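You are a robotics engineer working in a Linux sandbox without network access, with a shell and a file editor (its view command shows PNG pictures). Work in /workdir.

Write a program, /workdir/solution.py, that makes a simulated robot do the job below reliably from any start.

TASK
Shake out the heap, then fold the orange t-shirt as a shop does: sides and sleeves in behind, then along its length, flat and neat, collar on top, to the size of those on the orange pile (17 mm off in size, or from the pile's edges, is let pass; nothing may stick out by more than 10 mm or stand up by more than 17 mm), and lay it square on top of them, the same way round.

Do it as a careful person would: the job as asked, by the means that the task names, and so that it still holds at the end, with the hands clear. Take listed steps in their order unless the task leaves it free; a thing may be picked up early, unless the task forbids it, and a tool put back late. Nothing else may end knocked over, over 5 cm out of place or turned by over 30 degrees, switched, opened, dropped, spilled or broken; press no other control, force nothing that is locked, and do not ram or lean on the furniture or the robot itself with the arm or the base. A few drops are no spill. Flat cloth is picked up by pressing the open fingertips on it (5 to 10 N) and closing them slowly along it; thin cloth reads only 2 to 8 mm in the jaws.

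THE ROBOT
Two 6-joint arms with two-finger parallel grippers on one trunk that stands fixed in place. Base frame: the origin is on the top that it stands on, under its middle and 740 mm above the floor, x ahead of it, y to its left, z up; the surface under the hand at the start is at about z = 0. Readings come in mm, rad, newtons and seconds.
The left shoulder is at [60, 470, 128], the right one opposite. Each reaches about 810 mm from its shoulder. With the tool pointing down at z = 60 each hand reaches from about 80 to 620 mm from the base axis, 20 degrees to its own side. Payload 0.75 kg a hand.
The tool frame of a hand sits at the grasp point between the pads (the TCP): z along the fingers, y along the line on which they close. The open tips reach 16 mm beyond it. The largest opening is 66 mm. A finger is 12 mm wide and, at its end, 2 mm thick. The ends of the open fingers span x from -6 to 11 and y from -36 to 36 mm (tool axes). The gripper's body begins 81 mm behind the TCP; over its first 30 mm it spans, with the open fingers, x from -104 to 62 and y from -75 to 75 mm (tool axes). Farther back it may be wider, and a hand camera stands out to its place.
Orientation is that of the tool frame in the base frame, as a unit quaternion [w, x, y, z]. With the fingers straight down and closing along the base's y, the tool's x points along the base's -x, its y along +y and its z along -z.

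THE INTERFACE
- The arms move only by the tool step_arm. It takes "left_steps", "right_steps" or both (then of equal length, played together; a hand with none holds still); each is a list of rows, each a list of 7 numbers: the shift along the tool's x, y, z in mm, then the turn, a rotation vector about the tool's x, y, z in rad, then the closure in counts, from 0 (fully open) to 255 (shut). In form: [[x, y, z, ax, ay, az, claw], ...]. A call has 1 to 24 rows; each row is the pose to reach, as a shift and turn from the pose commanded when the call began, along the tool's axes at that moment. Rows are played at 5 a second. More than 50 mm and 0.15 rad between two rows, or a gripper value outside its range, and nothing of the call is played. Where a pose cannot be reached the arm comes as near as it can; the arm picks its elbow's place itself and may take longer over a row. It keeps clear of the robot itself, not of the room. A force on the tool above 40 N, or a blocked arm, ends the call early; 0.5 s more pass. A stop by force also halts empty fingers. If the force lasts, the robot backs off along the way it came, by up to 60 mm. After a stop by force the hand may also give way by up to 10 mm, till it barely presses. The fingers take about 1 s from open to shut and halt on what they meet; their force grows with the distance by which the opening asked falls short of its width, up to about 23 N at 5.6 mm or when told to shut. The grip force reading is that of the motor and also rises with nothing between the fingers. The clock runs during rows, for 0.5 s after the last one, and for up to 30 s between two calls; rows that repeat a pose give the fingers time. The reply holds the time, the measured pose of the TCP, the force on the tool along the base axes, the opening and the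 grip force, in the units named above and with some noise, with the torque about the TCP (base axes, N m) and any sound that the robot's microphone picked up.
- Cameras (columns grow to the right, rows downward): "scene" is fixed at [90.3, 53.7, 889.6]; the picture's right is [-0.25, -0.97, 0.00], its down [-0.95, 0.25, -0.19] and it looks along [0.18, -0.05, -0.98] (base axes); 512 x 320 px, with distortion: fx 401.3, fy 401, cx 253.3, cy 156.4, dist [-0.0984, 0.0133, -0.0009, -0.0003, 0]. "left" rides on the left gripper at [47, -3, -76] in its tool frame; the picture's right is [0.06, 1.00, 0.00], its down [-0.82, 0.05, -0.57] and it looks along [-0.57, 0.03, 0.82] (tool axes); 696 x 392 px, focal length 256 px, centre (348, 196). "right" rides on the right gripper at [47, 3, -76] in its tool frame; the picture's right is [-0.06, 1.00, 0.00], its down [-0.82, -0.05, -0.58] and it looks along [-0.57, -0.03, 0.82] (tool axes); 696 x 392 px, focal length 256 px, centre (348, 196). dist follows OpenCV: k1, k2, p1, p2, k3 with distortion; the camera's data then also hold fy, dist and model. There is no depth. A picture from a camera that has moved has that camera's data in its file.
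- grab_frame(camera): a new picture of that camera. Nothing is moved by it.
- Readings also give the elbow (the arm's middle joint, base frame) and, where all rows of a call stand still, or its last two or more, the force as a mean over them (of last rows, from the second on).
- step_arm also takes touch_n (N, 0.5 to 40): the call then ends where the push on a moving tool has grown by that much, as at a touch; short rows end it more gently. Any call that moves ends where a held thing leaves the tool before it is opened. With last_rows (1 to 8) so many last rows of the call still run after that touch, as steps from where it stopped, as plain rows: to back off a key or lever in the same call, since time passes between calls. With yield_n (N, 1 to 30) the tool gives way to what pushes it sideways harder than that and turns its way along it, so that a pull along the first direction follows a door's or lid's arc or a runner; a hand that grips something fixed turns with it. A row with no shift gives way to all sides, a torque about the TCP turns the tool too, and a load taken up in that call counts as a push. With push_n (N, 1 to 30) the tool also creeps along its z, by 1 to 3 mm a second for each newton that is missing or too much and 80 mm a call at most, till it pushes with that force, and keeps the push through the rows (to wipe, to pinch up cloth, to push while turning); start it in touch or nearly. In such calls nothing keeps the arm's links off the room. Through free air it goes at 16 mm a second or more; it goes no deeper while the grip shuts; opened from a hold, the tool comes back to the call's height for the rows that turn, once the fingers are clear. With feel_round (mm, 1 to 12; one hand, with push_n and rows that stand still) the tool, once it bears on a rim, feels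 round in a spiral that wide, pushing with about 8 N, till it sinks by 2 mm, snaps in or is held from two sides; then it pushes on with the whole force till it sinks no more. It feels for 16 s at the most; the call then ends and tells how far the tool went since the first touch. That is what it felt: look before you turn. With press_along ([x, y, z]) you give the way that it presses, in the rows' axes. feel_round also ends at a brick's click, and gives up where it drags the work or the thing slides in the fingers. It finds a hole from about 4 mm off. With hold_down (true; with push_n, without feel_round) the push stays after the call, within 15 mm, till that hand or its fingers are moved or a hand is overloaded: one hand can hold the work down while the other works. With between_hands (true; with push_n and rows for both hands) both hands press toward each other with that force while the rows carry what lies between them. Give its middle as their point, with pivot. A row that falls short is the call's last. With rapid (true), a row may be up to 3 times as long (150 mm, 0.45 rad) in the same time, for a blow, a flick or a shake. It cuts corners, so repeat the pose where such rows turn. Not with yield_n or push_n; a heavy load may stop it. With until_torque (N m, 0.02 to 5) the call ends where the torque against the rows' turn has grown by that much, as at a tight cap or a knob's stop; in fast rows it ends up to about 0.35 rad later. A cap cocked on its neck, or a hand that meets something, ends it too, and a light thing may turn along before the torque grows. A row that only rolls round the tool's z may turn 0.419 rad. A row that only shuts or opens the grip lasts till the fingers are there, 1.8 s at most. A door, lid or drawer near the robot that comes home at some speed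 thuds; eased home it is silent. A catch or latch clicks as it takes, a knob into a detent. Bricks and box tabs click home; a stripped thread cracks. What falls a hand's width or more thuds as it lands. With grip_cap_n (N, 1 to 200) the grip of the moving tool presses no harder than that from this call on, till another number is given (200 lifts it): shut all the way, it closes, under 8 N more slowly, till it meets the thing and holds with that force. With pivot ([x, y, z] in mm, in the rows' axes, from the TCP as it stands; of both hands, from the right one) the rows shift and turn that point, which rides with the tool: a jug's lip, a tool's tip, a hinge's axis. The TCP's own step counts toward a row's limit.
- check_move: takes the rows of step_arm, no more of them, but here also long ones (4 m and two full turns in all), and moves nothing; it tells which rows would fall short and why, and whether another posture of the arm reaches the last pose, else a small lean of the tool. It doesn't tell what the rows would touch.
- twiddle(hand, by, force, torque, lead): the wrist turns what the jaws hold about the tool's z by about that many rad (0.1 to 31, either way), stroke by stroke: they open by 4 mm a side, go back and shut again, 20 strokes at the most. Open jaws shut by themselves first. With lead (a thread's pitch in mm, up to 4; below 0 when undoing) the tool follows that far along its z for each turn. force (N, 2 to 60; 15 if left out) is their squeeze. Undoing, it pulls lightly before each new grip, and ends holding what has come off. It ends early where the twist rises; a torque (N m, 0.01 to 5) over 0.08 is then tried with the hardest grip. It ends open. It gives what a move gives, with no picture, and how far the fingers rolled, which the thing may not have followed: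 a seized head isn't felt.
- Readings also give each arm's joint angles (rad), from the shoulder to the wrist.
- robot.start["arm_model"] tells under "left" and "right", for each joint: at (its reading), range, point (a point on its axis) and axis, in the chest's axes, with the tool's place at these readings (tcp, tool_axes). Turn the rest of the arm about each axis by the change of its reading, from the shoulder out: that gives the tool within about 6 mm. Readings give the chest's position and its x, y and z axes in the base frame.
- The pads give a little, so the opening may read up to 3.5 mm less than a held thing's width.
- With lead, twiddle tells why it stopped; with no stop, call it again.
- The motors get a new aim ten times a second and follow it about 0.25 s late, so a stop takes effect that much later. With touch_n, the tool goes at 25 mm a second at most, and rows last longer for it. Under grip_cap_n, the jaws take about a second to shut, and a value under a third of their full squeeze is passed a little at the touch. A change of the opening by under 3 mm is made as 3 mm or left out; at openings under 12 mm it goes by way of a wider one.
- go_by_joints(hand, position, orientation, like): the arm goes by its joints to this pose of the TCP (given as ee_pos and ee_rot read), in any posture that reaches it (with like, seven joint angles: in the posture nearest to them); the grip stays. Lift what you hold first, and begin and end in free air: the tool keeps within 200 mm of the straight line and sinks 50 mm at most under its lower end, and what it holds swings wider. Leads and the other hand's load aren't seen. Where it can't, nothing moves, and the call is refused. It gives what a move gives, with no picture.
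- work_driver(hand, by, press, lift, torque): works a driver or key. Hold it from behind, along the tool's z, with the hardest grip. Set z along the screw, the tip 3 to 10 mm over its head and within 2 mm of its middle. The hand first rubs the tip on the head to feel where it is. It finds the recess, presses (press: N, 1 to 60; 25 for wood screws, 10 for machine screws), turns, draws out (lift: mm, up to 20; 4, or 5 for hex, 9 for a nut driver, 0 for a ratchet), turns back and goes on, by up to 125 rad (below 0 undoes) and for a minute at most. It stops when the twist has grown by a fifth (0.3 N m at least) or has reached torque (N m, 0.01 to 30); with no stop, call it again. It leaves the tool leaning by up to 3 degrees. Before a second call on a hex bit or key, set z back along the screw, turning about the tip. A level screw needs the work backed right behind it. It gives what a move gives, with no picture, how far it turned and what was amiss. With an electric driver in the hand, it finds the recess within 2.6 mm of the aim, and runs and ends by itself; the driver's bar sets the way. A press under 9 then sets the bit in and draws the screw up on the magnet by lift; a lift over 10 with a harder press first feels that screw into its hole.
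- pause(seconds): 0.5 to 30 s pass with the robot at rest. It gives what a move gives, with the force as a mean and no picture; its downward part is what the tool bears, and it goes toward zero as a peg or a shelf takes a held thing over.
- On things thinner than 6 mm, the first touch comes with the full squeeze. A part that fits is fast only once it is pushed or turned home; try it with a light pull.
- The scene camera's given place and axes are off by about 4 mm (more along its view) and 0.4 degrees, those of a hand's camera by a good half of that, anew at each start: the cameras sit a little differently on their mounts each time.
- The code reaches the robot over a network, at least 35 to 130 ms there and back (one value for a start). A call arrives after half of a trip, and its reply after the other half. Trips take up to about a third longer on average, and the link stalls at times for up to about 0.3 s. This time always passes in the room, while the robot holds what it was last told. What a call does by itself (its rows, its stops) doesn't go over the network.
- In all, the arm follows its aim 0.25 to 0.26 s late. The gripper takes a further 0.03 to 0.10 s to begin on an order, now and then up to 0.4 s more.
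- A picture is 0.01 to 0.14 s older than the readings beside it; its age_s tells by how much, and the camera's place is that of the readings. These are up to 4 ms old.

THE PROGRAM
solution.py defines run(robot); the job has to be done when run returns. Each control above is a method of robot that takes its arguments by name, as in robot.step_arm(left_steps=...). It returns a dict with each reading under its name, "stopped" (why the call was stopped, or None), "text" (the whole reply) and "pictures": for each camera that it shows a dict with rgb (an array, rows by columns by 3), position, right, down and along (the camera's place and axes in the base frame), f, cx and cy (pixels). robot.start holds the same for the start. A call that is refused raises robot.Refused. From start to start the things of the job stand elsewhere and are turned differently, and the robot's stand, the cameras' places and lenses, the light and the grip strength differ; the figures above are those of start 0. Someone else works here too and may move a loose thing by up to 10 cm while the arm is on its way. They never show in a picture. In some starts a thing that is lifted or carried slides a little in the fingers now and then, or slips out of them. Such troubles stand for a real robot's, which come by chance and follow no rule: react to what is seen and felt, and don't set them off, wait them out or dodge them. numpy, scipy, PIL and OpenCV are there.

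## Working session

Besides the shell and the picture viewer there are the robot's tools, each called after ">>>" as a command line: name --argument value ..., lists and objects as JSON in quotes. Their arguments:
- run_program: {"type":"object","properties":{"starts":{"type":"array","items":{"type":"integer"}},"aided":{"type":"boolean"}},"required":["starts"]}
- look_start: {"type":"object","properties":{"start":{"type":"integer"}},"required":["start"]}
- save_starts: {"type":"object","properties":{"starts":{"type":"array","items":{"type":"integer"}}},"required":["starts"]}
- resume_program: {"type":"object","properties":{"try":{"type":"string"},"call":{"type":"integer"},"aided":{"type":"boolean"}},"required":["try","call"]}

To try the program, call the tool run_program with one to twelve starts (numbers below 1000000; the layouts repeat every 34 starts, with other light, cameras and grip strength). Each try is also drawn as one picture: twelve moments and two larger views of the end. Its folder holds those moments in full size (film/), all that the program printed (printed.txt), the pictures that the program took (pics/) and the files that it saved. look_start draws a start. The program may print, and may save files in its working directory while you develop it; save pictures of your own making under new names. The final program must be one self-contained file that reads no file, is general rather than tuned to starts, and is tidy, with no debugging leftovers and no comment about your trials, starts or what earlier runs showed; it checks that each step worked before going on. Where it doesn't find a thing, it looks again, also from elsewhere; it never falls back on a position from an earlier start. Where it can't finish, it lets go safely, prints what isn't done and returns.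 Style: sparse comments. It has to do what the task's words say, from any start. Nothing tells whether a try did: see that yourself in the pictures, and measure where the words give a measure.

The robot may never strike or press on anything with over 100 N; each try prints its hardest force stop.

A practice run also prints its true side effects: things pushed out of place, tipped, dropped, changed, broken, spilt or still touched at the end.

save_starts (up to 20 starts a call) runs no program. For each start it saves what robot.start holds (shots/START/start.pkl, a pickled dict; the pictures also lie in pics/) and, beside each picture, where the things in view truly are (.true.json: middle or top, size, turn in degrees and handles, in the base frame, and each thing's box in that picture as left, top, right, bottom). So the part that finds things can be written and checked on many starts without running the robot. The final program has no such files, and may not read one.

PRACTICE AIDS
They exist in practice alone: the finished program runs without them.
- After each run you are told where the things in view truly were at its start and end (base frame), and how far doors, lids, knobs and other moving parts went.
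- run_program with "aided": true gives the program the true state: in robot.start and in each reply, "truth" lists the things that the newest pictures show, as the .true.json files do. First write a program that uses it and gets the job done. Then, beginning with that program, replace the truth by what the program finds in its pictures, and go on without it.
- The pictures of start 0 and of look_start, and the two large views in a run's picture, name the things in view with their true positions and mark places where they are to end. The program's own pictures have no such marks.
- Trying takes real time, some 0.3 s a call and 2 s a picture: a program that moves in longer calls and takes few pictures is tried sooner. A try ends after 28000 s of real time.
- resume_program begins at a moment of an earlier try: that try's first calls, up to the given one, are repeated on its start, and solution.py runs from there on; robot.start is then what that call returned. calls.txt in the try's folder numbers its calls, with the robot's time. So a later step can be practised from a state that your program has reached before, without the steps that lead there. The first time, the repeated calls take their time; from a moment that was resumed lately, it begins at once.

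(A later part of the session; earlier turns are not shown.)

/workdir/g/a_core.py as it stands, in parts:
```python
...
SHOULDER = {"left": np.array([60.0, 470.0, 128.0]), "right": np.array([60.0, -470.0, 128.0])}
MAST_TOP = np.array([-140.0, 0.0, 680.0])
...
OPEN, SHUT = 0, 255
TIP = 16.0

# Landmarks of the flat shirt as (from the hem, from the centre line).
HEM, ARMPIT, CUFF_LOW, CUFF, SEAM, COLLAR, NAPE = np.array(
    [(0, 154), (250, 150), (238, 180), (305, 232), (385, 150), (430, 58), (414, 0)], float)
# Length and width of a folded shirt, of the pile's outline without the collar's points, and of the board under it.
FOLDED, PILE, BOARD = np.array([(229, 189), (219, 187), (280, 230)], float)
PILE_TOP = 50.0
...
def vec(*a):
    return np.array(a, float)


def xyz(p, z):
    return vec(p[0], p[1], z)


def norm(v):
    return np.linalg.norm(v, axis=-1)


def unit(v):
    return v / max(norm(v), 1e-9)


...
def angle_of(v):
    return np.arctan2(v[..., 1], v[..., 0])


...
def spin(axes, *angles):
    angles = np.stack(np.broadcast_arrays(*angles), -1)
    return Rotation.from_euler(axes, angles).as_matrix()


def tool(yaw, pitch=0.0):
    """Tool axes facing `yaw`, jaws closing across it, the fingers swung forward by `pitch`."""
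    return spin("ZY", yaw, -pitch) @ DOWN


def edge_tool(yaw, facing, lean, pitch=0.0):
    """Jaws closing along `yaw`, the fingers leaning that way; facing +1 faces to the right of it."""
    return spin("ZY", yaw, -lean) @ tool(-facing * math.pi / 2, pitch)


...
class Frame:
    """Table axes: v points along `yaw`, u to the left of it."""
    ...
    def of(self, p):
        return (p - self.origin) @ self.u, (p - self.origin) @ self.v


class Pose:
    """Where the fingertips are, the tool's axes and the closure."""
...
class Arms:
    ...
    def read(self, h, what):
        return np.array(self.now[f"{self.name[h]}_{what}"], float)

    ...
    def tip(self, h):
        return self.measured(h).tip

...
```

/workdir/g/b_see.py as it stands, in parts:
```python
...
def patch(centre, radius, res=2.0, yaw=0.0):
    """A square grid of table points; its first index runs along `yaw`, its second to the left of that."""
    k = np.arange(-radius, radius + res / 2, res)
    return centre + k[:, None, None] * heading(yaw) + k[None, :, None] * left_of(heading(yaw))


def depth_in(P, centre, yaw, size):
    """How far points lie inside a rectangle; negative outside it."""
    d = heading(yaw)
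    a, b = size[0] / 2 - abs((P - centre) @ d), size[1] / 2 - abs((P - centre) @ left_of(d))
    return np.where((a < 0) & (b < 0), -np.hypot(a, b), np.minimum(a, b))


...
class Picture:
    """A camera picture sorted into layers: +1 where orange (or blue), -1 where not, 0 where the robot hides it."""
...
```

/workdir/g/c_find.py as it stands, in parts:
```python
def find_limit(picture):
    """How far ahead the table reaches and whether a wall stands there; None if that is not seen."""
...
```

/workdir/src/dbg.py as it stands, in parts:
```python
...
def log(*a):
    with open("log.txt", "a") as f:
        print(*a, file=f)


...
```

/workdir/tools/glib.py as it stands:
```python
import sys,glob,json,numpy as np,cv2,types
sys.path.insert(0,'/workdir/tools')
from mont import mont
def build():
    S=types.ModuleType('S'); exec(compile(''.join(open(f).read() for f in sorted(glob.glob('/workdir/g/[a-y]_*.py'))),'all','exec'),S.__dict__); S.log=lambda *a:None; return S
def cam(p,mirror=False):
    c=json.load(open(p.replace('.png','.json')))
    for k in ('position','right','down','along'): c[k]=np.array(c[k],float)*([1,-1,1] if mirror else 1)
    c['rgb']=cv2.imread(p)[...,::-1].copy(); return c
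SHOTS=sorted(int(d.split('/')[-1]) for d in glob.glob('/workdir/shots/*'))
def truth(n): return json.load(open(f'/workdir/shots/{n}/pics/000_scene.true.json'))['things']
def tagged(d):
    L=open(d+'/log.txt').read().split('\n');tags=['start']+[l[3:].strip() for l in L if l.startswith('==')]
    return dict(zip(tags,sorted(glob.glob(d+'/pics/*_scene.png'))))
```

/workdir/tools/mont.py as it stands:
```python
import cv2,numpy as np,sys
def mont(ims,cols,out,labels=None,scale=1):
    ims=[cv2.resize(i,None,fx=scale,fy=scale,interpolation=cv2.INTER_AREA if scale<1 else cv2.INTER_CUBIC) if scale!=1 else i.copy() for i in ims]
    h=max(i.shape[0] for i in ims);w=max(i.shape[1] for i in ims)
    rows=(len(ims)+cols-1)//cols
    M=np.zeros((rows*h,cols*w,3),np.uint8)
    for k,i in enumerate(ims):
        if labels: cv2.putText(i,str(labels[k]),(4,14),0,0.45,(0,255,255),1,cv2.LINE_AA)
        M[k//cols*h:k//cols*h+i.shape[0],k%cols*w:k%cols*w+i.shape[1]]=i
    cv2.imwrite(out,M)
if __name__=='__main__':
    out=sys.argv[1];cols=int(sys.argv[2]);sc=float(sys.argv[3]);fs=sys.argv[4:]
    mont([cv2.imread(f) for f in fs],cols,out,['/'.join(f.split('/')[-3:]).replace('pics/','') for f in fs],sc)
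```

View /workdir/view/a.png

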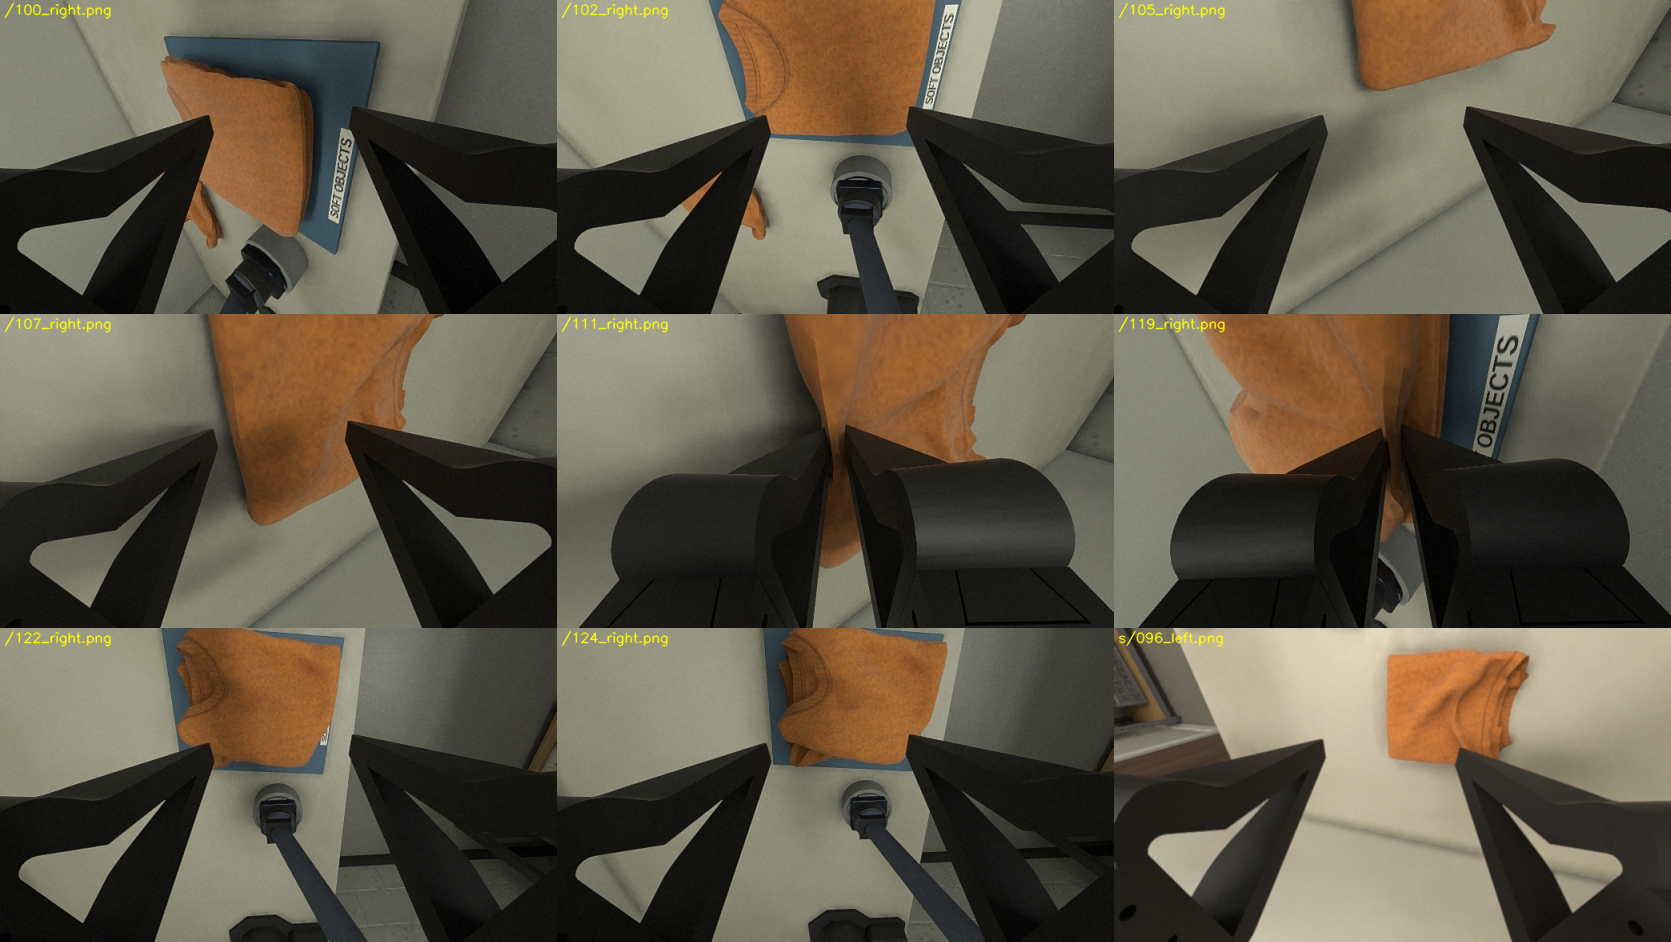

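```bash
cd /workdir; cat > g/d_plan.py <<'E'


def wrist_and_elbow(h, tip, R):
    """Where wrist and elbow are for a pose, and its margin to the arm's limits, roughly in mm."""
    w = tip - 216 * R[..., 2] - SHOULDER[h]
    d, r = norm(w), norm(w[..., :2])
    c = d.clip(50, 605)
    up = np.arctan2(w[..., 2], r) + np.arccos((306**2 + c * c - 300**2) / (2 * 306 * c))
    out, z = w * (1, 1, 0) / (r[..., None] + 1e-9), vec(0, 0, 1)
    elbow = 306 * (np.cos(up)[..., None] * out + np.sin(up)[..., None] * z)
    fore = (w * (c / d)[..., None] - elbow) / 300
    side = np.cross(z, out)
    along, across, over = ((a[..., None] * R).sum(-2) for a in (fore, side, np.cross(fore, side)))
    q2, q4 = math.pi / 2 - up - 0.196, np.arctan2(across[..., 2], -over[..., 2])
    q5, q6 = np.arccos(along[..., 2].clip(-1, 1)), np.arctan2(-along[..., 1], -along[..., 0])
    slack = np.min([602 - d, d - 190, 300 * (1.21 - q2), 200 * (2.16 - q5), 200 * (q5 - 0.25),
                    200 * (2.6 - abs(q4)), 200 * (2.9 - abs(q6))], 0)
    return w + SHOULDER[h], elbow + SHOULDER[h], slack


def body(tip, R):
    return tip[..., None, :] + BALLS @ np.swapaxes(R, -1, -2)


def gap(a, b):
    """The room between two grippers, each given as (tips, axes)."""
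    return (norm(body(*a)[..., None, :] - body(*b)[..., None, :, :]) - RADII[:, None] - RADII).min((-1, -2))


def short_of(margin, wanted=20):
    return (wanted - margin).clip(0) + 3 * (-margin).clip(0)


def leanings(tip, R, step=0.4):
    """Ways to be at a place, as (tips, axes, costs): R itself and R leant to any side."""
    w = patch(vec(0, 0), 1.2, step).reshape(-1, 2)
    w = np.pad(w[norm(w) < 1.25], ((0, 0), (0, 1)))
    return np.broadcast_to(tip, w.shape), Rotation.from_rotvec(w).as_matrix() @ R, 25 * norm(w)


def within_reach(h, P):
    if wrist_and_elbow(h, P.tip, P.R)[2] > 3:
        return P
    tips, R, cost = leanings(P.tip, P.R, 0.05)
    return Pose(P.tip, R[np.argmin(cost + 5 * short_of(wrist_and_elbow(h, tips, R)[2], 4))], P.grip)


class Site:
    """A place to grip, by a point of the cloth's edge and the way inward from it.

    With `facing` (+1 or -1) the outer finger goes under the edge; without, both fingers pinch `depth` inside it."""

    def __init__(self, edge, inward, facing=0, pitch=0.0, depth=15, width=44, lean=0.15, z=0.0, skew=0.24):
        self.edge, self.inward, self.facing, self.z = np.array(edge, float), inward, facing, z
        self.pitch, self.depth, self.width, self.lean, self.skew = pitch, depth, width, lean, skew

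    def ways(self, steps=(5, 17)):
        skew, pitch = (a.ravel() for a in np.meshgrid(np.linspace(-self.skew, self.skew, steps[0]), np.linspace(-0.8, 0.8, steps[1])))
        yaw, cost = angle_of(self.inward) + skew, 7 * abs(skew) / self.skew + 12 * abs(pitch - self.pitch)
        if not self.facing:
            return np.tile(xyz(self.edge + self.depth * self.inward, self.z), (len(yaw), 1)), tool(yaw, pitch), cost
        R = edge_tool(yaw, self.facing, self.lean, pitch)
        return xyz(self.edge - 9 * self.inward, self.z) + self.facing * self.width / 2 * R[..., 1], R, cost


class Room:
    """What the hands and the shirt have to keep clear of."""

    def __init__(self):
        self.limit, self.wall, self.pile, self.top = 480.0, True, None, PILE_TOP

    def free(self, P):
        """How far table points lie from the table's ends and from the robot's feet."""
        return np.min([self.limit - P[..., 0], P[..., 0] + 40, norm(P) - 48,
                       *(norm(P - s[:2]) - 100 for s in SHOULDER.values())], 0)

    def off_board(self, P):
        return -depth_in(P, self.pile.origin, self.pile.yaw, BOARD)

    def margin(self, h, tip, R):
        wrist, elbow, slack = wrist_and_elbow(h, tip, R)
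        arm = wrist[..., None, :] + (elbow - wrist)[..., None, :] * vec(0.2, 0.4, 0.6)[:, None]
        C = np.concatenate([body(tip, R), arm], -2)
        flat, z = C[..., :2], C[..., 2]
        up = unit(MAST_TOP)
        far = [z + 12, norm(C - (C @ up)[..., None] * up) - 22, np.hypot((norm(flat) - 45).clip(0), (z - 50).clip(0)),
               *(np.hypot((norm(flat - s[:2]) - 68).clip(0), (z - 190).clip(0)) for s in SHOULDER.values())]
        if self.wall:
            far.append(self.limit - 5 - C[..., 0])
        if self.pile:
            beside = -depth_in(flat, self.pile.origin, self.pile.yaw, FOLDED)
            far.append(np.hypot(beside.clip(0), (z - self.top).clip(0)) + 6)
        return np.minimum(slack, (np.min(far, 0) - np.append(RADII, (36, 36, 36))).min(-1))

    def strain(self, ways, F=None):
        """How badly each choice among the hands' ways suits, when they are given in the frame or frames F."""
        costs = []
        for h, (tips, R, cost) in ways.items():
            if F:
                Q = spin("Z", F.yaw)[..., None, :, :]
                tips, R = (Q @ tips[..., None])[..., 0] + (F.origin @ np.eye(2, 3))[..., None, :], Q @ R
            costs.append(cost + short_of(np.minimum(self.margin(h, tips, R), self.margin(h, tips + (0, 0, 40), R))))
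        if len(ways) == 1:
            return costs[0][..., None]
        a, b = ways.values()
        return costs[0][..., :, None] + costs[1][..., None, :] + short_of(gap((a[0][:, None], a[1][:, None]), b[:2]), 14)

    def best(self, ways):
        strain = self.strain(ways)
        picks = np.unravel_index(strain.argmin(), strain.shape)
        return {h: Pose(w[0][k], w[1][k]) for (h, w), k in zip(ways.items(), picks)}, strain.min()

    def aim(self, h, tip, R, grip=SHUT):
        """The pose with the fingertips at `tip`, leaning from R no more than reach and room demand."""
        tips, R, cost = leanings(tip, R, 0.1)
        return Pose(tip, R[np.argmin(cost + short_of(self.margin(h, tips, R)))], grip)

    def place(self, cost, centre, yaw):
        """The frame round the preferred one that has the least cost."""
        best = vec(0, 0, 0)
        for span, n in (((200, 200, 0.6), (9, 9, 7)), ((36, 36, 0.14), (5, 5, 5))):
            x = best + np.stack(np.meshgrid(*map(np.linspace, np.negative(span), span, n)), -1).reshape(-1, 3)
            total = cost(Frame(centre + x[:, :2], yaw + x[:, 2])) + 0.04 * norm(x[:, :2]) + 20 * abs(x[:, 2])
            best = x[total.argmin()]
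        log("    place", np.round(centre + best[:2]), round(yaw + best[2], 2), "cost", round(total.min()))  # DEBUG
        return Frame(centre + best[:2], yaw + best[2])
E
python3 - <<'E'
import re
s=open('/workdir/g/a_core.py').read()
s=s.replace('''TIP = 16.0
''','''TIP = 16.0
# The gripper and wrist as balls, in tool axes from the fingertips.
BALLS = np.array([(0, 55, -112), (0, -55, -112), (-82, 0, -115), (40, 0, -100), (0, 0, -120), (0, 0, -170), (0, 0, -216)], float)
RADII = np.array([22, 22, 25, 24, 40, 40, 44], float)
''')
s=s.replace('''    angles = np.stack(np.broadcast_arrays(*angles), -1)
    return Rotation.from_euler(axes, angles).as_matrix()''','''    return Rotation.from_euler(axes, np.stack(np.broadcast_arrays(*angles), -1)).as_matrix()''')
open('/workdir/g/a_core.py','w').write(s)
E
cat > /tmp/t6.py <<'E'
import sys; sys.path.insert(0,'/workdir/tools')
from glib import *
import time
S=build()
import scipy; print(scipy.__version__, np.__version__)
sys.path.insert(0,'/workdir/src'); import base as B
rng=np.random.default_rng(0)
for k in range(5):
    R=S.tool(rng.uniform(-2,2),rng.uniform(-.6,.6)); tip=np.array([rng.uniform(100,500),rng.uniform(-200,200),rng.uniform(0,400)])
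    print(S.wrist_and_elbow('left',tip,R)[2], B.slack('left',tip-16*R[:,2],R))
print(S.spin("Z",0.3).shape,S.spin("Z",np.zeros(4)).shape)
for n in range(34):
    T=truth(n); pile=[t for t in T if t['name'].startswith('folded') and t['centre'][2]>30]
    py=pile[0]['centre'][1] if pile else 0; m=np.array([1,-1 if py>0 else 1])
    K=np.array([t for t in T if t['name']=='orange t-shirt'][0]['own_corners'])[:,:2]*m
    c=cam(f'/workdir/shots/{n}/pics/000_scene.png',py>0)
    room=S.Room(); room.limit,room.wall=S.find_limit(S.Picture(c))
    if pile: room.pile=S.Frame(np.array(pile[0]['centre'][:2])*m,m[1]*np.radians(pile[0]['yaw']+90))
    ends=sorted(K[2:],key=lambda p:-p[1])
    sites={h:S.Site(p,S.unit(q-p),pitch=.3,depth=5,skew=.7) for h,p,q in zip(S.HANDS,ends,ends[::-1])}
    t=time.time();P,st=room.best({h:s.ways((9,17)) for h,s in sites.items()})
    print(n,room.limit,np.round(ends).tolist(),round(st),[round(float(room.margin(h,p.tip,p.R))) for h,p in P.items()],round(float(S.gap(*[(p.tip,p.R) for p in P.values()]))),round(time.time()-t,2))
E
python3 /tmp/t6.py
```

```text
1.16.1 2.3.5
-156.8246238814461 -156.8246238814461
-142.19621743201992 -142.19621743202003
-163.51661788909576 -163.51661788909576
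33.08959433040957 33.08959433040957
-50.78719331247794 -50.78719331247794
(1, 3, 3) (4, 3, 3)
0 646.0 [[214.0, 101.0], [382.0, -17.0]] 0 [72, 37] 57 0.11
1 562.0 [[145.0, 56.0], [94.0, -143.0]] 0 [72, 41] 57 0.06
2 598.0 [[195.0, 198.0], [322.0, 36.0]] 0 [38, 48] 57 0.05
3 742.0 [[317.0, 89.0], [462.0, -57.0]] 2 [72, 29] 58 0.05
4 550.0 [[200.0, 155.0], [237.0, -47.0]] 0 [46, 72] 57 0.05
5 552.0 [[238.0, 104.0], [98.0, -46.0]] 0 [72, 22] 56 0.06
6 542.0 [[207.0, -6.0], [101.0, -182.0]] 0 [72, 45] 57 0.05
7 504.0 [[131.0, 235.0], [0.0, 77.0]] 8 [42, 20] 26 0.05
8 548.0 [[188.0, 87.0], [274.0, -99.0]] 0 [57, 72] 56 0.05
9 690.0 [[293.0, 203.0], [404.0, 31.0]] 3 [46, 30] 70 0.05
10 742.0 [[343.0, 159.0], [468.0, -4.0]] 6 [62, 26] 86 0.05
11 752.0 [[322.0, 159.0], [399.0, -31.0]] 0 [64, 69] 56 0.05
12 556.0 [[223.0, 168.0], [126.0, -13.0]] 0 [72, 39] 57 0.05
13 560.0 [[208.0, 164.0], [183.0, -40.0]] 0 [62, 63] 57 0.05
14 742.0 [[311.0, 133.0], [478.0, 13.0]] 12 [68, 32] 110 0.05
15 514.0 [[96.0, 286.0], [27.0, 93.0]] 12 [21, 24] 13 0.05
16 698.0 [[265.0, 77.0], [427.0, -49.0]] 0 [72, 32] 57 0.06
17 742.0 [[270.0, 119.0], [431.0, -9.0]] 5 [66, 29] 73 0.06
18 534.0 [[135.0, 96.0], [255.0, -70.0]] 0 [63, 72] 56 0.05
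19 598.0 [[182.0, 175.0], [348.0, 54.0]] 5 [57, 33] 73 0.05
20 552.0 [[221.0, 2.0], [140.0, -186.0]] 0 [72, 36] 56 0.05
21 554.0 [[190.0, -24.0], [66.0, -188.0]] 0 [72, 58] 57 0.05
22 554.0 [[135.0, 252.0], [99.0, 50.0]] 1 [25, 25] 43 0.05
23 546.0 [[171.0, 86.0], [291.0, -80.0]] 0 [63, 72] 56 0.05
24 496.0 [[100.0, 131.0], [206.0, -45.0]] 0 [54, 72] 57 0.05
25 532.0 [[137.0, 152.0], [274.0, -1.0]] 0 [55, 72] 57 0.05
26 650.0 [[252.0, 265.0], [301.0, 65.0]] 0 [51, 55] 57 0.05
27 540.0 [[165.0, 108.0], [236.0, -85.0]] 0 [50, 72] 57 0.08
28 548.0 [[142.0, -25.0], [46.0, -207.0]] 0 [64, 39] 57 0.05
29 606.0 [[211.0, 235.0], [243.0, 32.0]] 0 [45, 72] 57 0.06
30 552.0 [[185.0, 79.0], [161.0, -125.0]] 0 [70, 47] 57 0.05
31 760.0 [[335.0, 166.0], [410.0, -25.0]] 0 [67, 58] 56 0.05
32 558.0 [[139.0, 279.0], [29.0, 105.0]] 7 [22, 19] 20 0.05
33 594.0 [[149.0, 142.0], [243.0, -40.0]] 0 [44, 72] 56 0.05
```

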